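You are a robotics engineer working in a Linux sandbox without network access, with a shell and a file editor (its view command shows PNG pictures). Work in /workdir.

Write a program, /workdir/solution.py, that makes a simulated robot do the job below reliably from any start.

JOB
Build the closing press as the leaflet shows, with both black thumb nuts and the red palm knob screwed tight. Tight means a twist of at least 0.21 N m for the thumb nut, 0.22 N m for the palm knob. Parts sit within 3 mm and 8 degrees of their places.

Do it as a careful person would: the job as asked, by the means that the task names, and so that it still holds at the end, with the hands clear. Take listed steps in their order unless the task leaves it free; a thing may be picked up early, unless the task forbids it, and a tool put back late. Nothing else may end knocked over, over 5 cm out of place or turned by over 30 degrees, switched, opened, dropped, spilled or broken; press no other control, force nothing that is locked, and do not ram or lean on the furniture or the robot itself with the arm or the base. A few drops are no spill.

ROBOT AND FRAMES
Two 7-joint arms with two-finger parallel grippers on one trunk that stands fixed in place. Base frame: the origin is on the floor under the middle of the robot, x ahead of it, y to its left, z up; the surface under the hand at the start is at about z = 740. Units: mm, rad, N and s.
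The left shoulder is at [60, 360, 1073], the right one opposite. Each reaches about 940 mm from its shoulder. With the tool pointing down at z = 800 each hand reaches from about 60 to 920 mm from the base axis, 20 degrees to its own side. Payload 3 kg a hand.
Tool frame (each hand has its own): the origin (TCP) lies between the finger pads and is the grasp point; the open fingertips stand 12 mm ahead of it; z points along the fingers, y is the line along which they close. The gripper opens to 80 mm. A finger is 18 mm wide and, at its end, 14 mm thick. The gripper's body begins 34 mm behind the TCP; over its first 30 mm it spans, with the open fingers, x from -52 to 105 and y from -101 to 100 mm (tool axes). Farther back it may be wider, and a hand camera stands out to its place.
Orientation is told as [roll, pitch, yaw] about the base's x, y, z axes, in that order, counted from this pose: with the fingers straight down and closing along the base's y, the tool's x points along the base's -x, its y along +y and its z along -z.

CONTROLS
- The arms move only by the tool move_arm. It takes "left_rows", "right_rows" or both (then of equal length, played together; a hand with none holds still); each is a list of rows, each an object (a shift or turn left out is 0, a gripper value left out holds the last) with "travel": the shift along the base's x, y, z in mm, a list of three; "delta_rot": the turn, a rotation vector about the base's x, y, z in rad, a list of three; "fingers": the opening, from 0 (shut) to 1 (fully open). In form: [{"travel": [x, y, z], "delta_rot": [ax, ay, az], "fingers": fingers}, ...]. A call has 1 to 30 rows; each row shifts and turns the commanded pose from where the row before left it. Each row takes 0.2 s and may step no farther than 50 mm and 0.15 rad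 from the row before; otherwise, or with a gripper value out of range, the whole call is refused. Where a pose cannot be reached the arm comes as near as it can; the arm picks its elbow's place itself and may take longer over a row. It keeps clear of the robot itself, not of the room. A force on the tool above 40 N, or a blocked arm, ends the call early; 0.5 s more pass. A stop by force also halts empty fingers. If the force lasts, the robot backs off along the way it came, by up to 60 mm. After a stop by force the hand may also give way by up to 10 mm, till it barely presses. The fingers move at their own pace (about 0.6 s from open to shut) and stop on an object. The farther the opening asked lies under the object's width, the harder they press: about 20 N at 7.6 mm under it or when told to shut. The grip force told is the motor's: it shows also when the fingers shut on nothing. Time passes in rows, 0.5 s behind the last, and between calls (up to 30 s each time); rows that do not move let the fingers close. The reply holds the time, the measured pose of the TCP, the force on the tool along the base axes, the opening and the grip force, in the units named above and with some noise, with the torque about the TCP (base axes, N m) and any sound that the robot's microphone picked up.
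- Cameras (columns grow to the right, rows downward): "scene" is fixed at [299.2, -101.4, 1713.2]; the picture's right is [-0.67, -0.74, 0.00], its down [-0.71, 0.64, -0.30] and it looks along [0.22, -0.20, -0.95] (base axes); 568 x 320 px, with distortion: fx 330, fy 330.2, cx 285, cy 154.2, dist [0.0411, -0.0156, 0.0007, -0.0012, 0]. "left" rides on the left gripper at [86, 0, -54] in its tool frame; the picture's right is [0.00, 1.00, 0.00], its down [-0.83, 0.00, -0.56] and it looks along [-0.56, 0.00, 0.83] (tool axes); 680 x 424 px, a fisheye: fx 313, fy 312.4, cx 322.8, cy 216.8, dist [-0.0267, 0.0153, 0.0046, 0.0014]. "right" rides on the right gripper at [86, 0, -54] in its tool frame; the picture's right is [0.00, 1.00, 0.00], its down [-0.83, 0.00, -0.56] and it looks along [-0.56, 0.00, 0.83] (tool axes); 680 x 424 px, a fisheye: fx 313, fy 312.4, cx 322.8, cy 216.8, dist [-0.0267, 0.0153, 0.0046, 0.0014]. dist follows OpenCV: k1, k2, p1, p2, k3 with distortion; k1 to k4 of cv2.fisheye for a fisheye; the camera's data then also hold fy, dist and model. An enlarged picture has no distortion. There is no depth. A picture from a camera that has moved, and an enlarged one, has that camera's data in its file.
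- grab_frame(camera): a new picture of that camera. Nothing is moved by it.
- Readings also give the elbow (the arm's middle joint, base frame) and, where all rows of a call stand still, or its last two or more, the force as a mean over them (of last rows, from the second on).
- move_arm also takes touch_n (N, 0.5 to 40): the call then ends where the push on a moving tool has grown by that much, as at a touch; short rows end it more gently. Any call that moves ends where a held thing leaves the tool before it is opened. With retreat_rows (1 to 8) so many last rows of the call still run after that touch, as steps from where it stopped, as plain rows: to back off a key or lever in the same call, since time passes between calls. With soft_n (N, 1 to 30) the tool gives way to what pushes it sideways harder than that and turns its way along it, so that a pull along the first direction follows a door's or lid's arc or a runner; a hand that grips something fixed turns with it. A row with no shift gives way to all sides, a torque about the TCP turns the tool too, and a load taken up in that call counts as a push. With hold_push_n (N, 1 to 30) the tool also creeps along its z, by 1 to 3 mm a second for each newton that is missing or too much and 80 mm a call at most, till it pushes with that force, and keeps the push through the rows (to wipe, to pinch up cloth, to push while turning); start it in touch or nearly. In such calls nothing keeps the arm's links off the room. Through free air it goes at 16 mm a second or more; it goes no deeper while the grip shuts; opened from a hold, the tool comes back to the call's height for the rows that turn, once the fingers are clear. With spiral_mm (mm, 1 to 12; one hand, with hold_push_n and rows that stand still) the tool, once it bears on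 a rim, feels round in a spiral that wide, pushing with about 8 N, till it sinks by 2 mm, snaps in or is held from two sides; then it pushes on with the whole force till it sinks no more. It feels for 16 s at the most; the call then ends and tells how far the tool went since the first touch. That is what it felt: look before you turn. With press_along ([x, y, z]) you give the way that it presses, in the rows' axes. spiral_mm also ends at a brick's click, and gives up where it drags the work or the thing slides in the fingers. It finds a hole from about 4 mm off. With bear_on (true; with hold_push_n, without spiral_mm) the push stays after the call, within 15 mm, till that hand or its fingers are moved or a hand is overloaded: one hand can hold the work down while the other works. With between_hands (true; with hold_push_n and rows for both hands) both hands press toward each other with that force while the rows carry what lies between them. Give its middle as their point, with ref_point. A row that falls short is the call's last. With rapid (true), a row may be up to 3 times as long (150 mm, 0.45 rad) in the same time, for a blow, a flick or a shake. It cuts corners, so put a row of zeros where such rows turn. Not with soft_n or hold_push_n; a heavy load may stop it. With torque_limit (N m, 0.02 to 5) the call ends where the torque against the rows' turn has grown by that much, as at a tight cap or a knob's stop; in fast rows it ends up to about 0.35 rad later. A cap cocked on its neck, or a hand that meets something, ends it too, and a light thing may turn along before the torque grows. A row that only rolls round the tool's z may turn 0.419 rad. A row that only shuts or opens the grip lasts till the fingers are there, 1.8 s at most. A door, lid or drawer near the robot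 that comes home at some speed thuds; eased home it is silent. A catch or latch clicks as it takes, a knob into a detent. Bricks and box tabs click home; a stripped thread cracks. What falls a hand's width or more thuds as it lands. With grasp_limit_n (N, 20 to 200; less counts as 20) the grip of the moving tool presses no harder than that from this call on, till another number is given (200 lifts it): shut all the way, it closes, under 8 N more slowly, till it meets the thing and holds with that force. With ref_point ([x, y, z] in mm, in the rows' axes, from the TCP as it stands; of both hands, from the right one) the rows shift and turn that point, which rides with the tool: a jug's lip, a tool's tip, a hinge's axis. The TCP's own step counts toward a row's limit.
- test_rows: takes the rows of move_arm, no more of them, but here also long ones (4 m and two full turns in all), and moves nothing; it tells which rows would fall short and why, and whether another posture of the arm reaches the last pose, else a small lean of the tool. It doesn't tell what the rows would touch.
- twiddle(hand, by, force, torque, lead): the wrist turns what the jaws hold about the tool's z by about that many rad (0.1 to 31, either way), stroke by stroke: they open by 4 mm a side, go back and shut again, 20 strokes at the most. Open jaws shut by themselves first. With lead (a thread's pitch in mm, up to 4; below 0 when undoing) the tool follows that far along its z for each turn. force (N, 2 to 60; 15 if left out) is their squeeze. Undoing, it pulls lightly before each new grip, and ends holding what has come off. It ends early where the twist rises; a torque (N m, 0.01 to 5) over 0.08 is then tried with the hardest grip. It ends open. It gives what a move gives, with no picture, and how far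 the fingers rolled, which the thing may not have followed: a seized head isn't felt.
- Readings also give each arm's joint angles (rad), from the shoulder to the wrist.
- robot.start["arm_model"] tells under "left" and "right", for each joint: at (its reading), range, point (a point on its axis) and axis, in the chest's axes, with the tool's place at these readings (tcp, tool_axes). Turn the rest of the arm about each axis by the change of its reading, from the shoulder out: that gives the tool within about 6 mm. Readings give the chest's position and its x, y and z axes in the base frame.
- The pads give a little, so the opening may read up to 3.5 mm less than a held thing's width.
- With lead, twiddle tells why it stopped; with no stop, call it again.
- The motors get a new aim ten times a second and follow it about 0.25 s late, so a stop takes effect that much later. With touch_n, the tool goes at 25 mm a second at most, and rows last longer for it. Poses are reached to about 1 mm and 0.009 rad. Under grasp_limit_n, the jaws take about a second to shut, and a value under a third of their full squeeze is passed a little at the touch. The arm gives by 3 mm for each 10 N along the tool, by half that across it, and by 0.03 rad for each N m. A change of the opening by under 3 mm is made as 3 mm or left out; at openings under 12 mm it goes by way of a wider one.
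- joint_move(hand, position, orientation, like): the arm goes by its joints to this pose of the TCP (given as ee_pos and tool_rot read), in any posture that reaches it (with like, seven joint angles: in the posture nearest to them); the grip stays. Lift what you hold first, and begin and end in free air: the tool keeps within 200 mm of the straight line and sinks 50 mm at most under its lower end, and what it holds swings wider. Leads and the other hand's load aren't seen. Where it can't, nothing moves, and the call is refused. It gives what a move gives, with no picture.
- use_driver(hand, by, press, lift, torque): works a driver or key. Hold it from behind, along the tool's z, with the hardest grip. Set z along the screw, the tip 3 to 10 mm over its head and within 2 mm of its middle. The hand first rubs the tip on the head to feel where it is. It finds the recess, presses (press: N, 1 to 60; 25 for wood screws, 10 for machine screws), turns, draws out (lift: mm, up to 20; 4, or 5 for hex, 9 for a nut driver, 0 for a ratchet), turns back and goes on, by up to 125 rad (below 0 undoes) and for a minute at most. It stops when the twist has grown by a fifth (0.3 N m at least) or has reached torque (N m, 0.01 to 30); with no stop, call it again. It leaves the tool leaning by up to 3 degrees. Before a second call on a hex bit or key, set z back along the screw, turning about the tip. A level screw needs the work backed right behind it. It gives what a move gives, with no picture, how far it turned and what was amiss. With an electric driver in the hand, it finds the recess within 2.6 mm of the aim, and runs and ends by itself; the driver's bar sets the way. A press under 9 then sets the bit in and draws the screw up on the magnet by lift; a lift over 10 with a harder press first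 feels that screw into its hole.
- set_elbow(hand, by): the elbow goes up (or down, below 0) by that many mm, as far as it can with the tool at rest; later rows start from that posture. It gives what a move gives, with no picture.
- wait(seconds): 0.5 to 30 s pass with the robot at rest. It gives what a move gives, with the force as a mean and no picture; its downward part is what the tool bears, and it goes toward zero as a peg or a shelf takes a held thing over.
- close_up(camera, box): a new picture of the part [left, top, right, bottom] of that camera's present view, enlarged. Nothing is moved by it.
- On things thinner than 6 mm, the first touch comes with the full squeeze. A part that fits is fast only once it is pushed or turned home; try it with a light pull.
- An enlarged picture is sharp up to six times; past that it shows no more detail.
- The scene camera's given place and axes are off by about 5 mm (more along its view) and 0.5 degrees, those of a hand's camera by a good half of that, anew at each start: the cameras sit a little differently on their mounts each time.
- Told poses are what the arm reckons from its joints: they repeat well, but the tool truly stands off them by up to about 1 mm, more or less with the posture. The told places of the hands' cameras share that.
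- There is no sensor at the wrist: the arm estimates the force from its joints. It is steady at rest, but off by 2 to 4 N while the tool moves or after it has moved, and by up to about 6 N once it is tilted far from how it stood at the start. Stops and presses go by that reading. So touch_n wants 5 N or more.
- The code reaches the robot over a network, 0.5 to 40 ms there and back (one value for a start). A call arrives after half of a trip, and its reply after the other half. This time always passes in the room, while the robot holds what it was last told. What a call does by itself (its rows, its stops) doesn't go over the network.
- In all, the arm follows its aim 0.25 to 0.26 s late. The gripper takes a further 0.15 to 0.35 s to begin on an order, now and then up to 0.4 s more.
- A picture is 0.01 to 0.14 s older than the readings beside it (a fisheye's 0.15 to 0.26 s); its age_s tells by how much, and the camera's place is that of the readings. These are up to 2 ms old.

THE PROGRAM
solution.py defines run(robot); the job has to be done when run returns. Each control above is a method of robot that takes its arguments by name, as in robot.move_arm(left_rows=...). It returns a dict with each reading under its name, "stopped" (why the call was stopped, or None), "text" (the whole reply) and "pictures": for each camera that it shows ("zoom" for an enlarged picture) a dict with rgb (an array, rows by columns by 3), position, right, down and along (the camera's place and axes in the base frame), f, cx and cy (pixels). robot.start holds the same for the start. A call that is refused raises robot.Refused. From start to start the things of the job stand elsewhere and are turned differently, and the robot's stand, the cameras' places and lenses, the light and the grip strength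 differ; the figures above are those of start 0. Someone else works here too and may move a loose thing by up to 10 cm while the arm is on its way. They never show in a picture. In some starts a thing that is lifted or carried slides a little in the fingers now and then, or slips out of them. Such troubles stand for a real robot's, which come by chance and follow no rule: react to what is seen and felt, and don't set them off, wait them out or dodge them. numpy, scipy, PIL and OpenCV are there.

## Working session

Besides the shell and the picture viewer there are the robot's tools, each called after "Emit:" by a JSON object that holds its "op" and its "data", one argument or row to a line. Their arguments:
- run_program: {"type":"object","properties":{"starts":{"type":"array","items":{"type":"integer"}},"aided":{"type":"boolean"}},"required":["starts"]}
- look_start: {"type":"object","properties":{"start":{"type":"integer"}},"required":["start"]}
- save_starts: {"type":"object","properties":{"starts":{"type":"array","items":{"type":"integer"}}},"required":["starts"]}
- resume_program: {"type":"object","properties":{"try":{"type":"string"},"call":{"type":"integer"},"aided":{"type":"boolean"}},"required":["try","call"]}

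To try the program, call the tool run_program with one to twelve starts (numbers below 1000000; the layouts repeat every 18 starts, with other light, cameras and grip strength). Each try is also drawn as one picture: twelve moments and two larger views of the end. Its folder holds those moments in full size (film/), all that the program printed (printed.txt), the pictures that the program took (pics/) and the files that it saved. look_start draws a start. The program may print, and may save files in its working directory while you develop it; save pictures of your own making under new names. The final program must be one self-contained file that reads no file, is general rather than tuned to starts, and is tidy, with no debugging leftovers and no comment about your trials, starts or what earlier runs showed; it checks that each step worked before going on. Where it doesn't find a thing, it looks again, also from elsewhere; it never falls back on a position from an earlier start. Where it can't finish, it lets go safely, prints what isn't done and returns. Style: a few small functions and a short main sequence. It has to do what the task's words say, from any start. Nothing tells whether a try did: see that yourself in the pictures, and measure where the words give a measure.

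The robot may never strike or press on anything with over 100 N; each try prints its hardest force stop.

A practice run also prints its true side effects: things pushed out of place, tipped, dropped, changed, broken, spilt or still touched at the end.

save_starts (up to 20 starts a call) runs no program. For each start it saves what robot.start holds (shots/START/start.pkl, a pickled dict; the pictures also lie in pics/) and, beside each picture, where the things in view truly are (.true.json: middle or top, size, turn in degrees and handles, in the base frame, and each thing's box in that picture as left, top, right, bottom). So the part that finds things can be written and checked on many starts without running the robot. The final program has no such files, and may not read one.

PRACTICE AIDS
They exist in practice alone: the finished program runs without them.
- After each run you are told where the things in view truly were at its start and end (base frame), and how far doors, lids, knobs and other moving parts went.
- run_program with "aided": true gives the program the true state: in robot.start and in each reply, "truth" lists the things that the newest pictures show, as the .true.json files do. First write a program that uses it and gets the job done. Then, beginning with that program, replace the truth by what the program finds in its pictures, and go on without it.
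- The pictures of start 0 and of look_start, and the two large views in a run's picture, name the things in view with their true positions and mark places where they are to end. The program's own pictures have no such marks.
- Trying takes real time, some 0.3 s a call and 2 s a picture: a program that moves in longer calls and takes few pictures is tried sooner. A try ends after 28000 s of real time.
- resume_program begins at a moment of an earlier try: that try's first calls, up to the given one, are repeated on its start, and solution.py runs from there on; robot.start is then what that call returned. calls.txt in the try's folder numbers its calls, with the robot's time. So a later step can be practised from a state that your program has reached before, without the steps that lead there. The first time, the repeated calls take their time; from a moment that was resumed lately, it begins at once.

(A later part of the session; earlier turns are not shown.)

```bash
cd /workdir && wc -l press.py && cat press.py | sed -n 1,420p
```

```text
859 press.py
"""Builds the closing press with the right arm, finding every part with that hand's camera.

A part's pose is (x, y, z of its underside, yaw). A hand pose is (x, y, z, yaw, tilt), the tilt
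being about the line along which the fingers close, so that a part held that way stays upright.
"""
from contextlib import suppress
from dataclasses import dataclass, replace
from itertools import product

import cv2
import numpy as np
from scipy import ndimage
from scipy.linalg import eigvalsh
from scipy.optimize import least_squares
from scipy.spatial import Delaunay, cKDTree
from scipy.spatial.transform import Rotation

TABLE = 740.0
TRAVEL = 935.0      # height of the hand between places
SHOULDER = np.array([60.0, -360.0, 1073.0])
DOWN = np.diag([-1.0, 1.0, -1.0])
TWIST = 0.5         # N m with which the nuts and the knob are tightened
SLIDE = 13.0        # how far a part may have slid down in the fingers
SLANT = -0.55       # tilt at which a fallen part is taken, to be tilted upright
TRIES = 8


class Failed(Exception):
    """A step did not work."""


# ---------------------------------------------------------------- the parts

def ring(radius, z, x=0.0):
    """A level circle as rows of (x, y, z, normal x, normal y)."""
    a = np.linspace(0, 2 * np.pi, int(6.3 * radius), endpoint=False)
    return np.c_[x + radius * np.cos(a), radius * np.sin(a), z + 0 * a, np.cos(a), np.sin(a)]


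def oblong(length, width, z, x=0.0, corner=1.0):
    """A level rectangle without its corners, in the same form."""
    a, b = (np.linspace(corner - s / 2, s / 2 - corner, int(s - 2 * corner)) for s in (length, width))
    return np.vstack([np.c_[x + a, s * width / 2 + 0 * a, z + 0 * a, 0 * a, s + 0 * a] for s in (-1, 1)]
                     + [np.c_[x + s * length / 2 + 0 * b, b, z + 0 * b, s + 0 * b, 0 * b] for s in (-1, 1)])


@dataclass
class Grip:
    width: float        # of the part between the pads
    tips: float         # height of the fingertips over the part's underside
    along: float = 0.0  # from the part's middle toward the hand's heading
    turn: float = 0.0   # of the hand against the part's length

    @property
    def opening(self):
        return self.width + 9


@dataclass(eq=False)
class Kind:
    name: str
    size: tuple                 # length and width
    rims: list                  # the edges of its top face, the outer one first
    colour: tuple               # log brightness, red/green and green/blue, against the table's
    grips: tuple = ()           # the best one first
    heights: tuple = (0, 0, 0)  # its underside over the table where it meets its place, is let go, and ends
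    studs: tuple = ()           # what stands out over the top face
    lean: float = 0.0           # of a fallen part: the turn that stands it on its +x end

    def __post_init__(self):
        self.round, self.edges = self.size[0] == self.size[1], np.vstack(self.rims)
        self.entry, self.let_go, self.seat = self.heights
        self.upright, self.period = self, np.pi


def fallen(upright, size, rims, colour, along, lean=np.pi / 2, tips=3.5):
    """A kind of part as it looks lying on its side, with the place near its upper end where it is held."""
    grips = [Grip(size[1], tips, along), Grip(size[1], tips, -along, np.pi)]
    kind = Kind("fallen " + upright.name, size, rims, colour, grips, studs=(oblong(size[0], 4, size[1]),), lean=lean)
    kind.upright, kind.period = upright, 2 * np.pi
    return kind


def headed(length, head, widths, z):
    """The outline of a lying bolt: its head at -x, its shank at +x."""
    shank = oblong(length - head, widths[1], z, head / 2)
    return [oblong(head, widths[0], z, (head - length) / 2), shank[shank[:, 3] >= 0]]


BASE = Kind("base", (210, 90), [oblong(210, 90, 20), ring(4.8, 20, -45), ring(4.8, 20, 45)], (-0.1, -0.73, 0),
            studs=(ring(6, 112, -80), ring(6, 112, 80)))
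BLOCK = Kind("die block", (116, 36), [oblong(116, 36, 16), ring(4.8, 16, -45), ring(4.8, 16, 45),
                                      oblong(27.5, 20.5, 16, -18), oblong(27.5, 20.5, 16, 18)], (0.03, -1.03, -1.05),
             [Grip(36, 5, along) for along in (0, -32, 32)], (23, 20, 20))
PIN = Kind("locating pin", (14, 14), [ring(7, 38)], (-0.3, -0.18, -0.27), [Grip(14, 20)], (36, 18, 10))
NEST = Kind("lock nest", (26, 19), [oblong(26, 19, 27), oblong(20, 13, 27)], (0.6, -0.25, -0.26),
            [Grip(19, 13), Grip(26, 13, turn=np.pi / 2)], (36, 26, 20))
COLLAR = Kind("stop collar", (21.6, 21.6), [ring(10.8, 28), ring(6.7, 28)], (0.18, 0.03, 0.7),
              [Grip(21.6, 12)], (112, 58, 20))
SPRING = Kind("return spring", (21.6, 21.6), [ring(10.8, 34), ring(7.3, 34)], (0.05, 0.03, 0.95),
              [Grip(21.6, 19)], (112, 51, 48))
PLATE = Kind("ram plate", (196, 40), [oblong(196, 40, 12, corner=7), ring(7, 12, -80), ring(7, 12, 80),
                                      ring(4.8, 12, -18), ring(4.8, 12, 18)], (0.5, -0.29, -0.33),
             [Grip(40, 2)] + [Grip(8, 22, turn=turn) for turn in (1.57, 0.8, -0.8, 0)], (112, 84, 84), (ring(4, 44),))
NUT = Kind("thumb nut", (29.4, 29.4), [ring(14.7, 16), ring(4.3, 16)], (-0.43, -0.22, -0.3),
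           [Grip(29.4, 3)], (112, 103, 96))
PUNCH = Kind("punch", (14, 14), [ring(7, 44)], (0.5, -0.22, -0.26), [Grip(14, 27)], (96, 71, 62))
BAR = Kind("keeper bar", (62, 24), [oblong(62, 24, 10, corner=5), ring(4.8, 10)], (-0.08, 0.45, 1.1),
           [Grip(24, 2), Grip(62, 2, turn=np.pi / 2), Grip(24, 2, -15), Grip(24, 2, 15)], (128, 106, 106))
KNOB = Kind("palm knob", (44, 44), [ring(22, 30)], (-0.34, 1.22, -0.12), [Grip(44, 14)], (128, 123, 116), (ring(17, 37),))
FALLEN = [fallen(PIN, (38, 14), headed(38, 12, (14, 8), 7), (-0.55, -0.15, -0.22), -14, 1.45),
          fallen(PUNCH, (44, 14), headed(44, 10, (14, 8), 7), (0.1, -0.15, -0.17), -18, 1.48),
          fallen(COLLAR, (28, 21.6), [oblong(28, 21.6, 11, corner=2)], (-0.3, 0.17, 0.85), -15),
          fallen(SPRING, (35, 21.6), [oblong(34, 21, 11, corner=2)], (-0.3, 0.05, 1.0), -14),
          fallen(NEST, (27, 26), [oblong(27, 26, 19)], NEST.colour, -15),
          fallen(NEST, (27, 19), [oblong(27, 19, 26)], NEST.colour, -15),
          fallen(KNOB, (36, 44), headed(36, 16, (44, 25), 22), KNOB.colour, -11, 1.36, 9)]

# The leaflet's order: the part, the part that it is lined up with, and its place along the press.
STEPS = [(BLOCK, BASE, 0), (PIN, BLOCK, -45), (PIN, BLOCK, 45), (NEST, BLOCK, -18), (NEST, BLOCK, 18),
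         (COLLAR, BASE, -80), (COLLAR, BASE, 80), (SPRING, BASE, -80), (SPRING, BASE, 80), (PLATE, BASE, 0),
         (NUT, PLATE, -80), (NUT, PLATE, 80), (PUNCH, PLATE, -18), (PUNCH, PLATE, 18), (BAR, PLATE, 0),
         (KNOB, PLATE, 0)]


def postures(kind):
    return [kind] + [other for other in FALLEN if other.upright is kind]


def heading(yaw):
    return np.array([np.cos(yaw), np.sin(yaw), 0.0])


def bearing(pose):
    """The direction from the shoulder to a place."""
    return np.arctan2(pose[1] - SHOULDER[1], pose[0] - SHOULDER[0])


def nearest(angle, to, period):
    return to + (angle - to + period / 2) % period - period / 2


def placed(edges, pose):
    c, s = np.cos(pose[3]), np.sin(pose[3])
    turn = np.array([[c, s], [-s, c]])
    return np.c_[edges[:, :2] @ turn + pose[:2], edges[:, 2] + pose[2], edges[:, 3:] @ turn]


def slot(guide, kind, along):
    """The pose in which a part ends, from the pose of the part that it is lined up with."""
    return np.r_[guide[:2] + along * heading(guide[3])[:2], TABLE + kind.seat, guide[3]]


def tops(kind, pose):
    return placed(np.vstack([kind.rims[0], *kind.studs])[::2], pose)[:, :3]


def body(kind, pose, floor=TABLE):
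    """Points whose hull is the part, as far as it stands above a given height."""
    top = placed(kind.rims[0][::2], pose)[:, :3]
    return np.vstack([top, top * [1, 1, 0] + [0, 0, max(pose[2], floor)]])


# ---------------------------------------------------------------- the hand

def axes(pose):
    return Rotation.from_euler("ZY", pose[3:]).as_matrix() @ DOWN


def hand_boxes(opening):
    """Fingers, body, motor, camera, its bracket and the wrist, as (low, high) corners in the tool frame."""
    gap = opening / 2
    fingers = [[(-w, gap, z0), (w, gap + thick, z1)] for w, thick, z0, z1 in
               ((9, 14, -4, 12), (10, 20, -12, -4), (11, 26, -34, -12))]
    fingers += [[(x0, -y1, z0), (x1, -y0, z1)] for (x0, y0, z0), (x1, y1, z1) in fingers]
    return np.array(fingers + [[(-21, -101, -95), (21, 101, -34)], [(-52, -17, -80), (-21, 17, -44)],
                               [(75, -15, -82), (106, 15, -50)], [(52, -15, -95), (80, 15, -72)],
                               [(21, -15, -100), (52, 15, -80)], [(-46, -46, -260), (46, 46, -100)]])


def gaps(pose, opening, points):
    """How far each point is from the hand."""
    low, high = hand_boxes(opening).transpose(1, 0, 2)
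    local = ((points - pose[:3]) @ axes(pose))[:, None]
    return np.sqrt((np.maximum(np.maximum(low - local, local - high), 0) ** 2).sum(2).min(1))


def strain(pose):
    """0 for a pose that the arm reaches with ease, 1 at the end of its reach or of its wrist's turn."""
    tool = axes(pose)[:, 2]
    wrist = pose[:3] - 207 * tool
    stretch = np.hypot(np.linalg.norm(np.cross(wrist - SHOULDER, tool)) - 88, (wrist - SHOULDER) @ tool)
    outward = tool @ heading(bearing(wrist))
    return max(0, (250 - stretch) / 28, (stretch - 670) / 42, (abs(pose[3] - bearing(wrist) - 0.785) - 2.45) / 0.4,
               (outward - (stretch - 350) / 900) / 0.15 if outward > 0.05 else 0)


def apart(one, other):
    """The largest difference between two hand poses, a hundredth of a rad counting as 1 mm."""
    return np.abs((one - other) * [1, 1, 1, 100, 100]).max()


def raised(pose, z=TRAVEL):
    return np.r_[pose[:2], z, pose[3:]]


class Arm:
    """The right arm. It keeps track of the commanded pose, from which the rows count."""

    def __init__(self, robot):
        self.robot = robot
        self.aim = np.zeros(5)
        self.take(robot.start)

    def take(self, reply, trust=1.0):
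        """Notes a reply and draws the commanded pose toward the measured one."""
        tool = Rotation.from_euler("xyz", reply["right_tool_rot"]).as_matrix()
        tcp = np.array(reply["right_ee_pos"], float)
        yaw = nearest(np.arctan2(-tool[0, 1], tool[1, 1]), bearing(tcp) + 0.785, 2 * np.pi)
        self.pose = np.r_[tcp, yaw, np.arctan2(-tool[2, 0], tool[2, 2])]
        self.tool = tool @ DOWN
        self.opening = reply["right_opening"]
        self.stopped = reply.get("stopped") or ""
        if self.stopped or apart(self.pose, self.aim) > 2.5:
            trust = 1.0
        self.aim = self.aim + trust * (self.pose - self.aim)
        self.aim_tool = self.tool if trust == 1 else axes(self.aim)
        return reply

    def rows(self, poses, step, turn):
        rows, last, tool = [], self.aim, self.aim_tool
        for goal in poses:
            count = 1 + int(max(np.linalg.norm((goal - last)[:3]) / step, np.linalg.norm((goal - last)[3:]) / turn))
            for pose in np.linspace(last, goal, count + 1)[1:]:
                rows.append({"travel": (pose - last)[:3].tolist(),
                             "delta_rot": Rotation.from_matrix(axes(pose) @ tool.T).as_rotvec().tolist()})
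                last, tool = pose, axes(pose)
        return rows

    def reaches(self, *poses):
        return "every row is in reach" in self.robot.test_rows(right_rows=self.rows(poses, 900, 1.2))["text"]

    def move(self, *poses, step=40, opening=None, **options):
        """Goes through the poses and settles; False if something stopped it."""
        for path in (poses, poses[-1:]):
            rows = self.rows(path, step, 0.13) + [{}, {}]
            if opening is not None:
                rows[0]["fingers"] = min(opening / 80, 1)
            for first in range(0, len(rows), 30):
                reply = self.robot.move_arm(right_rows=rows[first:first + 30], **options)
                if reply["stopped"]:
                    break
            self.aim = np.array(path[-1], float)
            self.take(reply, 0 if options else 0.4)
            if options or self.stopped or apart(self.pose, path[-1]) < 2:
                break
        return not self.stopped

    def fingers(self, opening):
        self.take(self.robot.move_arm(right_rows=[{"fingers": min(opening / 80, 1)}], grasp_limit_n=60), 0)

    def feel_in(self):
        """Presses the held part down, feeling round for its hole; True if it sank or is held from the sides."""
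        self.take(self.robot.move_arm(right_rows=[{}] * 3, hold_push_n=8, spiral_mm=4, press_along=[0, 0, -1]))
        return "sank" in self.stopped

    def rise(self):
        return self.move(raised(self.aim, max(self.aim[2], TRAVEL)), step=25)


# ---------------------------------------------------------------- seeing

class View:
    """A picture as log brightness, two log colour ratios and a mask that leaves out the hand."""

    def __init__(self, picture, mount, hidden):
        self.picture = picture
        self.remount(mount)
        rgb = cv2.GaussianBlur(picture["rgb"].astype(np.float32), (0, 0), 0.7)
        red, green, blue = cv2.split(np.log(rgb + 0.15 * np.median(rgb) + 2))
        mask = np.ones(red.shape, np.float32)
        if "dist" in picture:
            rows, columns = np.indices(red.shape)
            mask[(np.hypot(columns - picture["cx"], rows - picture["cy"]) > 330) | (rows > 375)] = 0
        for points in hidden:
            cv2.fillConvexPoly(mask, cv2.convexHull(self.project(points).clip(-9000, 9000).astype(np.int32)), 0)
        self.image = cv2.merge([(red + green + blue) / 3, 1.5 * (red - green), 1.5 * (green - blue), mask])

    def remount(self, mount):
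        """Corrects the told place of the camera by a shift and a turn in its own axes."""
        told = np.array([self.picture[key] for key in ("right", "down", "along")]).T
        self.position = self.picture["position"] + told @ mount[:3]
        self.axes = told @ Rotation.from_rotvec(mount[3:]).as_matrix()

    def project(self, points):
        return pixels(self.picture, (points - self.position) @ self.axes)

    def sample(self, points):
        return cv2.remap(self.image, np.float32(self.project(points))[None], None, cv2.INTER_LINEAR)[0]

    def plan(self, corner, shape, cell, z):
        """The picture laid on a level grid, and how much each cell of it counts."""
        x, y = (corner[i] + cell * (8 * np.arange(-1, shape[i] // 8 + 2) + 3.5) for i in (0, 1))
        grid = np.stack(np.broadcast_arrays(x[:, None], y, z), -1)
        steep = (self.position[2] - z) / np.linalg.norm(grid - self.position, axis=2)
        maps = cv2.resize(np.dstack([self.project(grid), steep]).astype(np.float32), None, fx=8, fy=8)
        u, v, steep = cv2.split(maps[8:8 + shape[0], 8:8 + shape[1]])
        image = cv2.remap(self.image, u, v, cv2.INTER_LINEAR)
        return image[..., :3], steep * cv2.erode(np.float32(image[..., 3] > 0.99), None)


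def pixels(picture, rays):
    """Where rays in the camera's axes fall in a fisheye or an enlarged picture."""
    centre = np.array([picture["cx"], picture["cy"]])
    if "dist" not in picture:
        return centre + picture["f"] * rays[..., :2] / np.maximum(rays[..., 2:], 1)
    off = np.linalg.norm(rays[..., :2], axis=-1, keepdims=True) + 1e-9
    angle = np.arctan2(off, rays[..., 2:])
    bent = angle * np.polyval([*picture["dist"][3::-1], 1], angle ** 2)
    return centre + [picture["f"], picture["fy"]] * bent * rays[..., :2] / off


def focus(views, corner, shape, cell, z):
    """Mean edge vectors and colours of a level plane: only edges at that height agree between the views."""
    edge = colour = total = 0
    for view in views:
        image, weight = view.plan(corner, shape, cell, z)
        slope = np.dstack([cv2.Sobel(image, -1, 0, 1, scale=0.125), cv2.Sobel(image, -1, 1, 0, scale=0.125)])
        strength = np.einsum("ijk,ijk->ij", slope, slope)
        edge = edge + slope * (weight / np.sqrt(strength + 0.0012 * cell))[..., None]
        colour, total = colour + image * weight[..., None], total + weight
    return edge / (total[..., None] + 0.04 * len(views)), colour / (total[..., None] + 1e-6)


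def detect(views, kind, corner, extent):
    """The likely poses of a kind of part on the table, as (score, kind, pose), the best first."""
    cell = 2 if kind.size[0] > 100 else 1
    shape = [int(side / cell) for side in extent]
    edge, colour = focus(views, corner, shape, cell, TABLE + kind.rims[0][0, 2])
    field = ((edge[..., :3] + 1j * edge[..., 3:]) ** 2).sum(2)
    half = int(np.hypot(*kind.size) / 2 / cell) + 2
    best, yaws = np.full(shape, -1.0), np.zeros(shape)
    for yaw in [0] if kind.round else np.arange(0, kind.period, 1.8 / half):
        rim = placed(kind.edges, [0, 0, 0, yaw])
        pattern = np.zeros((2 * half + 1, 2 * half + 1), np.complex64)
        np.add.at(pattern, tuple(np.round(rim[:, :2].T / cell + half).astype(int)), (rim[:, 3:] @ [1, 1j]) ** 2 / len(rim))
        score = sum(cv2.filter2D(part(field).copy(), -1, part(pattern).copy(), borderType=cv2.BORDER_CONSTANT)
                    for part in (np.real, np.imag))
        yaws[score > best], best = yaw, np.maximum(best, score)
    wood = np.median(colour[colour[..., 0] > 0][::7], axis=0)
    found = []
    while len(found) < 100 and best.max() > 0.12:
        at = np.unravel_index(best.argmax(), best.shape)
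        pose = np.r_[corner + cell * np.array(at), TABLE, yaws[at]]
        rim = placed(kind.rims[0], pose)
        inside = np.round((rim[:, :2] - 1.8 * cell * rim[:, 3:] - corner) / cell).astype(int).clip(0, np.array(shape) - 1)
        seen = np.median(colour[tuple(inside.T)], axis=0) - wood
        miss = (seen - kind.colour) / (np.array([0.4, 0.2, 0.2]) + 0.2 * np.abs(kind.colour))
        found.append((best[at] * np.exp(-0.25 * miss @ miss) * (0.8 if kind.lean else 1), kind, pose))
        cv2.circle(best, (int(at[1]), int(at[0])), 12 // cell, -1, -1)
    return sorted(found, key=lambda item: -item[0])


def relief(views, corner, extent):
    """The top edges of whatever stands on the table: each line of sight keeps its best focused point."""
    shape, levels = [int(side / 2) for side in extent], TABLE + np.arange(0, 140, 4)
    points, strength = [], []
    for z in levels:
        sharp = cv2.blur(np.linalg.norm(focus(views, corner, shape, 2, z)[0], axis=2), (2, 2))
        cells = np.argwhere(sharp > 0.4)
        points.append(np.c_[corner + 2 * cells - 1, np.full(len(cells), z)])
        strength.append(sharp[sharp > 0.4])
    points, strength = np.vstack(points), np.concatenate(strength)
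    wins = seen = 0
    for view in views:
        at = tuple(np.round(view.project(points)).astype(int)[:, ::-1].clip(0, np.array(view.image.shape[:2]) - 1).T)
        best = np.zeros(view.image.shape[:2], np.float32)
        np.maximum.at(best, at, strength)
        visible = (view.image[..., 3][at] > 0) & (at[0] > 0)
        wins, seen = wins + visible * (strength > 0.85 * cv2.dilate(best, None)[at]), seen + visible
    points = points[(wins >= np.maximum(0.65 * seen, 4)) & (strength > 0.45) & (points[:, 2] > TABLE + 12)]
    return points[cKDTree(points).query_ball_point(points, 12, return_length=True) > 30]


def candidates(views, kinds, points, corner, extent):
    """Finds of all postures of the given kinds, the best first; those amid other things count for less."""
    found = []
    for posture in (posture for kind in dict.fromkeys(kinds) for posture in postures(kind)):
        for score, kind, pose in detect(views, posture, corner, extent):
            around = (covers(kind, pose, points, 18) & ~covers(kind, pose, points, 7)).sum() if score > 0.1 else 0
            found.append((score / (1 + (around / 4 / (sum(kind.size) + 50)) ** 4), kind, pose))
    return sorted((item for item in found if item[0] > 0.1), key=lambda item: -item[0])


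def nearest_edges(view, rim, reach):
    """For each point of an outline: the picture's edge beside it, the way across in mm a pixel, and its weight."""
    at = view.project(rim[:, :3])
    along = view.project(rim[:, :3] + 0.1 * np.c_[-rim[:, 4], rim[:, 3], 0 * rim[:, 3]]) - at
    along /= np.linalg.norm(along, axis=1, keepdims=True)
    across = np.c_[along[:, 1], -along[:, 0]]
    scale = view.picture["f"] / np.linalg.norm(rim[:, :3] - view.position, axis=1).mean()
    blur = max(1.0, 0.1 * reach * scale)
    offsets = np.arange(-int(reach * scale + 3 * blur), int(reach * scale + 3 * blur) + 1)
    lines = at[:, None] + offsets[:, None] * across[:, None]
    profile = np.mean([cv2.remap(view.image, np.float32(lines + side * scale * along[:, None]), None, cv2.INTER_LINEAR)
                       for side in (-0.4, -0.2, 0, 0.2, 0.4)], axis=0)
    step = 2.5 * blur * np.linalg.norm(ndimage.gaussian_filter1d(profile[..., :3], blur, axis=1, order=1), axis=2)
    peaks = (step[:, 1:-1] >= step[:, :-2]) & (step[:, 1:-1] > step[:, 2:])
    merit = peaks * (step / (step + 0.12) * np.exp(-0.5 * (offsets / (reach * scale)) ** 2))[:, 1:-1]
    pick = merit.argmax(1) + 1
    before, peak, after = (step[np.arange(len(rim)), pick + k] for k in (-1, 0, 1))
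    offset = offsets[pick] + np.clip(0.5 * (before - after) / np.minimum(before - 2 * peak + after, -1e-9), -1, 1)
    weight = peak ** 2 / (peak ** 2 + 0.08 ** 2)
    return at + offset[:, None] * across, across / scale, np.where(profile[..., 3].min(1) > 0.99, weight, 0)


def fit(views, edges, guess, reach, lift=0.2, mount=None):
    """Fits an outline, and if asked the camera's mount, to the pictures' edges.

    Gives the pose (followed by the mount) and the share of the visible outline that lies on an edge,
```

```bash
cd /workdir && sed -n 420,860p press.py
```

```text
    Gives the pose (followed by the mount) and the share of the visible outline that lies on an edge,
    counted in the direction in which it is least."""
    start = values = np.r_[guess, [] if mount is None else mount]
    spread = np.array([30, 30, lift, 1, 3, 3, 3, 0.005, 0.005, 0.005])[:len(start)]
    pull = 0.15 * np.sqrt(len(edges))

    def misses(values):
        points = placed(edges, values)[:, :3]
        for view in views if mount is not None else ():
            view.remount(values[4:])
        return np.concatenate([((view.project(points) - at) * across).sum(1) for view, (at, across, _) in zip(views, found)])

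    for reach in np.geomspace(reach, 0.8, 5):
        found = [nearest_edges(view, placed(edges, values), reach) for view in views]
        weight = np.concatenate([item[2] for item in found])
        values = least_squares(lambda v: np.r_[weight * misses(v), pull * (v - start) / spread], values, x_scale=spread,
                               loss=lambda e: robust(e, len(start)), f_scale=0.2 * reach, max_nfev=15).x
    normals = np.tile(edges[:, 3:], (len(views), 1))
    good, visible = ((normals.T * share) @ normals for share in (weight * (np.abs(misses(values)) < 0.4), 0.9 * (weight > 0) + 0.1))
    return values, eigvalsh(good, visible)[0]


def measure(views, kind, guess, reach, lift=0.2):
    """A part's pose near a guess, or None if its outline does not show there in each picture."""
    pose = fit(views, kind.edges, guess, reach, lift)[0]
    return pose if min(fit([view], kind.edges, pose, 1.2)[1] for view in views) > 0.18 else None


def robust(squares, exempt):
    """Cauchy loss with its derivatives, but plain squares for the last few terms."""
    loss = np.array([np.log1p(squares), 1 / (1 + squares), -1 / (1 + squares) ** 2])
    loss[:, -exempt:] = [squares[-exempt:], np.ones(exempt), np.zeros(exempt)]
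    return loss


# ---------------------------------------------------------------- choosing a grasp

def covers(kind, pose, points, margin):
    """Which points lie over a part or within a margin of it."""
    local = (points[:, :2] - pose[:2]) @ np.array([heading(pose[3])[:2], heading(pose[3] + np.pi / 2)[:2]]).T
    return (np.abs(local) < np.array(kind.size) / 2 + margin).all(1)


def columns(points, pose):
    """Points that fill the space under the given tops, around a part."""
    points = points[np.linalg.norm(points[:, :2] - pose[:2], axis=1) < 280]
    points = (points[:, None] - np.outer(np.arange(0, 160, 12), [0, 0, 1])).reshape(-1, 3)
    return points[points[:, 2] > pose[2]]


def holding(pose, grip, yaw, tilt):
    """The hand's pose on a part."""
    return np.r_[pose[:3] + grip.along * heading(yaw) + [0, 0, grip.tips + 12 * np.cos(tilt) + 5 * abs(np.sin(tilt))], yaw, tilt]


def square_to(kind, pose, grip, yaw):
    """The hand's yaw nearest to the given one that suits a grip on a part."""
    return yaw if kind.round else nearest(pose[3] + grip.turn, yaw, kind.period)


def approaches(kind, grip, tilt, pose, known, clutter):
    """The best hand poses on a part for one grip and tilt, as (cost, pose), cheapest first."""
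    known, clutter = (points[points[:, 2] > pose[2] + (grip.tips - 1 if tilt < 0.7 else 0)] for points in (known, clutter))
    wish = 12 if pose[2] < TABLE + 5 else 7
    found = []
    for yaw in np.arange(-2.6, 4.4, 0.15) if kind.round else (-2.3, 0.8, 3.9):
        hand = holding(pose, grip, square_to(kind, pose, grip, yaw), tilt)
        effort = max(strain(hand), strain(raised(hand)) - 0.5)
        room = gaps(hand, grip.opening, known).min(initial=99) if effort < 1.3 else 0
        if room > 0.35 * wish:
            crowd = np.maximum(8 - gaps(hand, grip.opening, clutter), 0).sum() / 100
            found.append((max(wish - room, 0) ** 2 / 16 + crowd + 3 * effort ** 2 + 0.1 * abs(hand[3] - 0.8), hand))
    return sorted(found, key=lambda item: item[0])[:3]


def ways(kind, result):
    """The grips and tilts, at the start and at the end, with which a part is moved or else stood up."""
    if result is kind:
        return [((grip, tilt),) * 2 for grip, tilt in product(kind.grips, (0, 0.15, -0.15, 0.3, -0.3, 0.45, 0.6))]
    grip = kind.grips[0]
    return [((grip, SLANT), (Grip(grip.width, kind.size[0] / 2 - grip.along - 10.5, 5), SLANT + kind.lean))]


# ---------------------------------------------------------------- the job

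class Job:
    def __init__(self, robot):
        self.robot, self.arm = robot, Arm(robot)
        self.lens, self.mount = robot.start["pictures"]["right"], np.zeros(6)
        self.base, self.bench, self.clutter = None, None, np.zeros((0, 3))
        self.loose, self.missing, self.done = [], [], []
        self.load, self.taken_at, self.surveys, self.attempt = [], None, 0, 0

    def go(self, *poses, **options):
        if not self.arm.move(*poses, **options):
            raise Failed(f"the arm was stopped: {self.arm.stopped}")

    def built(self):
        return [(kind, slot(self.base, kind, along)) for kind, _, along in self.done]

    def parts(self):
        return [(BASE, self.base)] + self.built() + self.loose

    # ------------------------------------------------------------ looking

    def look(self, part=None):
        """A picture of the hand's camera: the whole of it, or enlarged around a part."""
        arm = self.arm
        corners = np.array(list(product((0, 0.5, 1), repeat=3)))
        boxes = [low - 1.5 + corners * (high - low + 3) for low, high in hand_boxes(arm.opening)[:6]]
        hidden = [box @ arm.tool.T + arm.pose[:3] for box in boxes + self.load]
        if part is None:
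            return View(self.robot.grab_frame(camera="right")["pictures"]["right"], self.mount, hidden)
        points = placed(part[0].edges, part[1])[:, :3]
        hidden += [body(*other, points[0, 2]) for other in self.built() if body(*other)[0, 2] > points[0, 2] + 1]
        rays = (points - arm.pose[:3]) @ arm.tool - [86, 0, -54]
        at = pixels(self.lens, rays @ np.array([[0, 1, 0], [-0.827, 0, -0.562], [-0.562, 0, 0.827]]).T)
        half = min(np.ptp(at, axis=0).max() / 2 + 30, 205)
        centre = np.clip((at.min(0) + at.max(0)) / 2, half, np.array(self.lens["rgb"].shape[1::-1]) - half)
        picture = self.robot.close_up(camera="right", box=[*(centre - half).tolist(), *(centre + half).tolist()])
        return View(picture["pictures"]["zoom"], self.mount, hidden)

    def views_from(self, poses, part=None):
        views = []
        for pose in poses:
            self.go(pose)
            views.append(self.look(part))
        return views

    def views_beside(self, hand, part):
        """Two views from either side of a hand pose, at travel height and with the fingers out of the way."""
        middle = raised(hand) + np.r_[100 * max(np.sin(hand[4]), 0) * heading(hand[3]), 0, 0]
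        side = np.r_[55 * heading(hand[3] + np.pi / 2), 0, 0]
        return self.views_from(sorted((middle + side, middle - side), key=lambda p: apart(p, self.arm.aim)), part)

    def find_base(self):
        """Finds the base from high up, then looks at it from all sides to learn how the camera sits."""
        for x in (400, 520, 330):
            views = self.views_from([np.array([x + dx, y, 1080, 0, 0.2]) for dx, y in ((0, -520), (70, -350), (0, -180))])
            for score, _, pose in detect(views, BASE, np.array([200, -700]), (720, 720))[:1]:
                if score > 0.2 and self.calibrate(pose):
                    return
        raise Failed("the base was not found")

    def calibrate(self, pose):
        stands = [(0, 0, -110), (0, 0, 110), (-1.5, 50, 0), (0, 30, 0), (1.5, 50, 0), (3.0, 50, 0)]
        views = self.views_from([np.r_[pose[:2] - (back * heading(yaw) + side * heading(yaw + np.pi / 2))[:2], 910, yaw, 0]
                                 for yaw, back, side in stands], (BASE, pose))
        values, quality = fit(views, BASE.edges, pose, 8, mount=self.mount)
        if quality > 0.3:
            self.base, self.mount = values[:4], values[4:]
        return quality > 0.3

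    def sweep(self):
        """Pictures of the table around the press, from another direction each time."""
        self.arm.rise()
        yaw = (1.45, 1.15, 1.8)[self.surveys % 3]
        self.surveys += 1
        poses = []
        for i, y in enumerate(self.base[1] + np.linspace(-330, 420, 16)):
            near, far = (SHOULDER[0] + np.sqrt(max(r ** 2 - (y - SHOULDER[1]) ** 2, 200 ** 2)) for r in (320, 730))
            near, far = max(near, self.base[0] - 200), min(far, self.base[0] + 130)
            poses.append(np.array([near + (far - near) * (0.5 + 0.5 * np.sin(1.8 * i)), y, 985, yaw, 0.3]))
        return self.views_from(poses)

    def survey(self):
        """Notes where the press stands, the loose parts that are still needed, and whatever else is on the table."""
        views = self.sweep()
        for score, _, pose in detect(views, BASE, self.base[:2] - 230, (460, 460))[:1]:
            if score > 0.2:
                self.base = fit(views, BASE.edges, np.r_[pose[:3], nearest(pose[3], self.base[3], np.pi)], 4)[0]
        area = self.base[:2] - [300, 390], (600, 820)
        points = relief(views, *area)
        self.loose, self.missing = [], [kind for kind, _, _ in STEPS[len(self.done):]]
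        for score, kind, pose in candidates(views, self.missing, points, *area):
            if kind.upright in self.missing and not any(covers(*other, pose[None], 4)[0] for other in self.parts()):
                sure = score > 0.38 and not kind.lean
                if part := (kind, fit(views, kind.edges, pose, 2.5)[0]) if sure else self.identify(kind, pose):
                    self.loose.append(part)
                    self.missing.remove(kind.upright)
        self.bench = self.bench or Delaunay(np.vstack([tops(*part)[:, :2] for part in self.parts()]))
        for other in self.parts():
            points = points[~covers(*other, points, 8)]
        points = points[np.argsort(-points[:, 2])]
        self.clutter = points[np.unique(points[:, :2] // 5, axis=0, return_index=True)[1]]

    def identify(self, kind, guess):
        """Looks straight down on a doubtful find; gives the part as it stands or lies there, or None."""
        stands = [np.r_[guess[:2] + 66 * heading(yaw)[:2], 985, yaw, 0.3] for yaw in bearing(guess) + [1.45, 0, 2.5]]
        views, half = self.views_from([min(stands, key=strain)], (kind, guess)), kind.size[0] / 2 + 30
        found = [item for posture in postures(kind.upright) for item in detect(views, posture, guess[:2] - half, [2 * half] * 2)]
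        for score, kind, pose in sorted(found, key=lambda item: -item[0]):
            grey = max(np.abs(kind.colour[1:])) < 0.5
            if score > (0.32 if grey else 0.2) and np.linalg.norm(pose[:2] - guess[:2]) < 18:
                pose = fit(views, kind.edges, pose, 2)[0]
                if kind.lean and kind.upright is NEST:
                    turns = np.arange(0, 6, np.pi / 2 if kind.size[1] > 20 else np.pi)
                    pose = max((pose + [0, 0, 0, turn] for turn in turns), key=lambda at: self.hollow(kind, at))
                return kind, pose
        return None

    def hollow(self, kind, pose):
        """How much darker the middle of a fallen nest's -x side is than its border, as at the open end."""
        stand = np.r_[pose[:2] - 175 * heading(pose[3])[:2], 1010, nearest(pose[3], bearing(pose) + 0.785, 2 * np.pi), 0]
        if strain(stand) > 1:
            return 0.06
        across = (kind.size[1] / 2 - 1.5) * np.array([-1, -0.3, 0.3, 1])
        face = np.array([[-kind.size[0] / 2, y, kind.edges[0, 2] / 2 + 2, 0, 0] for y in across])
        light = self.views_from([stand], (kind, pose))[0].sample(placed(face, pose)[:, :3])[:, 0]
        return light[[0, 3]].min() - light[1:3].mean()

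    def measure_place(self, kind, guide, along, hand):
        """Measures the part that gives a place from over that place, and with it where the press stands."""
        guess = slot(self.base, guide, 0)
        pose = measure(self.views_beside(hand, (guide, guess)), guide, guess, 4)
        if pose is None:
            raise Failed(f"the {guide.name} is no longer where it was")
        self.base = slot(pose, BASE, 0)
        return slot(pose, kind, along)

    def seated(self, kind, along, hand):
        """Whether the pictures show a part at its place in the press."""
        goal = slot(self.base, kind, along)
        pose = measure(self.views_beside(hand, (kind, goal)), kind, goal, 2.5, lift=5)
        return pose is not None and np.abs((pose - goal) * [1, 1, 1.2, 0 if kind.round else 25]).max() < 3

    # ------------------------------------------------------------ planning

    def space(self, pose, but):
        """A pose with the parts and the clutter that stand around it."""
        others = np.vstack([tops(*part) for part in self.parts() if part is not but])
        return pose, columns(others, pose), columns(self.clutter, pose)

    def plan(self, parts, result, goal):
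        """Chooses one of the parts, a grip, and hand poses to take it and to set it down that keep clear of all else.

        After a failed attempt some chance is added, so that the same choice is not made again and again."""
        choices, chance = [], np.random.default_rng(self.attempt)
        for part in parts:
            kind, here, there = part[0], self.space(part[1], part), self.space(goal, part)
            for (grip, tilt), last in ways(kind, result):
                starts = approaches(kind, grip, tilt, *here)
                for start, end in product(starts, approaches(result, *last, *there) if starts else ()):
                    cost = start[0] + end[0] + 4 * abs(tilt) + 1.5 * (grip is not kind.grips[0])
                    choices.append((cost + chance.uniform(0, max(self.attempt - 1, 0)), cost, part, grip, start[1], end[1]))
        for _, cost, part, grip, start, end in sorted(choices, key=lambda choice: choice[0])[:40]:
            if cost < 15 and self.arm.reaches(raised(start, start[2] + 60), start, raised(end), end):
                return part, grip, start, end
        return None

    def free_spots(self, part, result):
        """Poses on the table with room for a part and for the hand around it, the best first."""
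        grid = np.array(list(product(np.arange(200, 900, 15), np.arange(-800, 100, 15))), float)
        grid = grid[(self.bench.find_simplex(grid) >= 0) & ~np.any([covers(*other, grid, 0) for other in self.parts()], axis=0)]
        turns = [0] if result.round else np.arange(0, result.period - 0.1, np.pi / 2)
        spots = np.array([[*at, TABLE, self.base[3] + turn] for at in grid for turn in turns])
        points = np.vstack([tops(*other) for other in self.parts() if other is not part] + [self.clutter])
        room = cKDTree(points[:, :2]).query([tops(result, spot)[::3, :2] for spot in spots])[0].min(1)
        headroom = cKDTree(points[points[:, 2] > TABLE + 50, :2]).query(spots[:, :2])[0]
        awkward = np.maximum(abs(np.linalg.norm(spots[:, :2] - SHOULDER[:2], axis=1) - 520), 180)
        best, chosen = np.argsort(0.5 * awkward - np.minimum(room, 50) - 0.3 * np.minimum(headroom, 110)), []
        for spot in spots[best[room[best] > 18]]:
            if len(chosen) < 24 and all(np.linalg.norm((spot - other) * [1, 1, 0, 30]) > 35 for other in chosen):
                chosen.append(spot)
                if not result.lean or approaches(result, result.grips[0], SLANT, *self.space(spot, part)):
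                    yield spot

    # ------------------------------------------------------------ handling

    def take(self, part, grip, hand):
        """Measures a loose part from close by and lifts it; gives the grip as it came out."""
        (kind, pose), arm = part, self.arm
        hover = max(tops(kind, pose)[:, 2].max(), hand[2]) + 30
        self.go(raised(hand), opening=grip.opening)
        if not kind.lean:
            pose = measure([self.look(part)] + self.views_from([raised(hand, hover)], part), kind, pose, 3)
        if pose is None:
            raise Failed(f"the {kind.name} is no longer where it was")
        hand = holding(pose, grip, square_to(kind, pose, grip, hand[3]), hand[4])
        self.go(raised(hand, hover - 10))
        arm.move(hand, step=4, touch_n=10)
        if apart(arm.pose, hand) > 3.5:
            raise Failed(f"the fingers did not get round the {kind.name}")
        arm.fingers(0)
        self.loose = [other for other in self.loose if other is not part]
        self.load, self.taken_at = [(body(kind, pose) - arm.pose[:3]) @ arm.tool], hand
        error = arm.pose[:3] - hand[:3]
        self.check_grip(kind, grip)
        arm.rise()
        self.check_grip(kind, grip)
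        return replace(grip, along=grip.along + error @ heading(hand[3]), tips=grip.tips + error[2])

    def holds(self, grip):
        return -4.5 < self.arm.opening - grip.width < 2.5

    def check_grip(self, kind, grip):
        if not self.holds(grip):
            raise Failed(f"the {kind.name} is not in the fingers")

    def release(self, opening):
        self.arm.fingers(opening)
        self.load = []

    def set_down(self, hand):
        """Stands what the hand holds on the table."""
        arm = self.arm
        arm.rise()
        self.go(raised(hand), raised(hand, hand[2] + SLIDE + 7), step=25)
        arm.move(raised(hand, hand[2] - 4), step=2, touch_n=6)
        if arm.pose[2] > hand[2] + SLIDE:
            arm.move(raised(hand, hand[2] - 4), step=2, touch_n=8)
        self.release(arm.opening + 11)
        arm.move(raised(arm.aim, arm.aim[2] + 30), step=8)
        arm.rise()

    def put_back(self):
        """Frees the hand after a trouble."""
        if self.load and self.arm.opening > 4:
            self.set_down(self.taken_at)
        self.load = []

    def shift(self, part, result):
        """Puts a loose part on a free spot, in the given posture; False if there is no way to."""
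        for spot in self.free_spots(part, result):
            if plan := self.plan([part], result, spot):
                self.take(*plan[:3])
                self.set_down(plan[3])
                if not (moved := self.identify(result, spot)):
                    raise Failed(f"the {result.name} is not where it was put")
                self.loose.append(moved)
                return True
        return False

    def prepare(self, kind):
        """Stands up a fallen part, or moves one that cannot be taken as it is, or else its neighbour, to a free spot."""
        wanted = [part for part in self.loose if part[0].upright is kind]
        if not wanted:
            raise Failed(f"no {kind.name} was found")
        around = sorted(self.loose, key=lambda part: np.linalg.norm((part[1] - wanted[0][1])[:2]))[:3]
        if not (any(self.shift(part, kind) for part in wanted if part[0].lean)
                or any(self.shift(part, part[0]) for part in around)):
            raise Failed(f"the {kind.name} cannot be reached")

    def lower(self, kind, hand):
        """Lowers the held part to a hand pose. Where it stops short it is on a rim, or is in and has slid in the fingers."""
        arm = self.arm
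        self.go(raised(hand), raised(hand, hand[2] + kind.entry - kind.let_go + SLIDE + 4))
        for _ in range(4):
            arm.move(raised(hand, hand[2] - 1.5), step=2.5, touch_n=7)
            touch = arm.pose[2]
            if touch < hand[2] + 1.2:
                return
            if arm.feel_in() and touch - 1.5 < arm.pose[2] < hand[2] + SLIDE:
                return
            if arm.pose[2] > touch - 1.5:
                break
            hand = np.r_[arm.pose[:2], hand[2:]]
        raise Failed(f"the {kind.name} did not go in")

    def bring(self, kind, guide, along):
        """Takes a part to its place and lets it go there; gives the grip and the hand's pose."""
        above = np.array([0, 0, kind.let_go - kind.seat, 0])
        for _ in range(5):
            if plan := self.plan([part for part in self.loose if part[0] is kind], kind, slot(self.base, kind, along) + above):
                break
            self.prepare(kind)
        else:
            raise Failed(f"the {kind.name} cannot be brought to its place")
        grip, hand = self.take(*plan[:3]), plan[3]
        goal = self.measure_place(kind, guide, along, hand) + above
        hand = holding(goal, grip, square_to(kind, goal, grip, hand[3]), hand[4])
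        self.check_grip(kind, grip)
        self.lower(kind, hand)
        self.check_grip(kind, grip)
        self.release(grip.opening)
        return grip, hand

    def jog(self, grip, hand):
        """Takes hold again of a part that is not home and feels it in."""
        self.go(raised(hand), raised(hand, hand[2] + 40), opening=grip.opening)
        self.go(hand, step=4, touch_n=10)
        self.arm.fingers(0)
        if self.holds(grip):
            self.arm.feel_in()
        self.release(grip.opening)

    def screw(self, kind, along):
        """Turns a nut or the knob that rests on its stud until the twist twice in a row says that it is tight."""
        goal = slot(self.base, kind, along) + [0, 0, kind.let_go - kind.seat + 2, 0]
        self.go(holding(goal, kind.grips[0], bearing(goal) + 1.8, 0))
        stops = 0
        for _ in range(8):
            self.arm.take(self.robot.twiddle(hand="right", by=31, force=20, torque=TWIST, lead=1.25))
            stops = stops + 1 if "torque asked for" in self.arm.stopped else 0
            if stops == 2:
                return
        raise Failed(f"the {kind.name} did not get tight")

    def build_in(self, kind, guide, along):
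        """One step of the leaflet. After a trouble the table is looked over afresh, and the step is taken up again."""
        left = None
        for self.attempt in range(TRIES):
            try:
                if self.attempt or not self.surveys:
                    self.put_back()
                    self.survey()
                if left and kind in self.missing:
                    self.jog(*left)
                else:
                    left = None
                    left = self.bring(kind, guide, along)
                if kind in (NUT, KNOB):
                    self.screw(kind, along)
                self.arm.rise()
                if not self.seated(kind, along, left[1] + [0, 0, 0, 0.3 * (self.attempt % 3), 0]):
                    raise Failed(f"the {kind.name} is not at its place")
                return self.done.append((kind, guide, along))
            except (Failed, self.robot.Refused) as trouble:
                print(f"Looking again: {trouble}.")
        raise Failed(f"the {kind.name} could not be built in")


def park_left(robot):
    way = np.array([450, 300, 1120]) - robot.start["left_ee_pos"]
    robot.move_arm(left_rows=[{"travel": (way / 14).tolist()}] * 14)


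def run(robot):
    job = Job(robot)
    try:
        park_left(robot)
        job.find_base()
        for step in STEPS:
            job.build_in(*step)
        print("The press is built, with both thumb nuts and the palm knob tight.")
    except (Failed, robot.Refused) as trouble:
        print(f"Stopped: {trouble}. Not done: {', '.join(step[0].name for step in STEPS[len(job.done):])}.")
        with suppress(Failed, robot.Refused):
            job.put_back()
            job.arm.rise()
```

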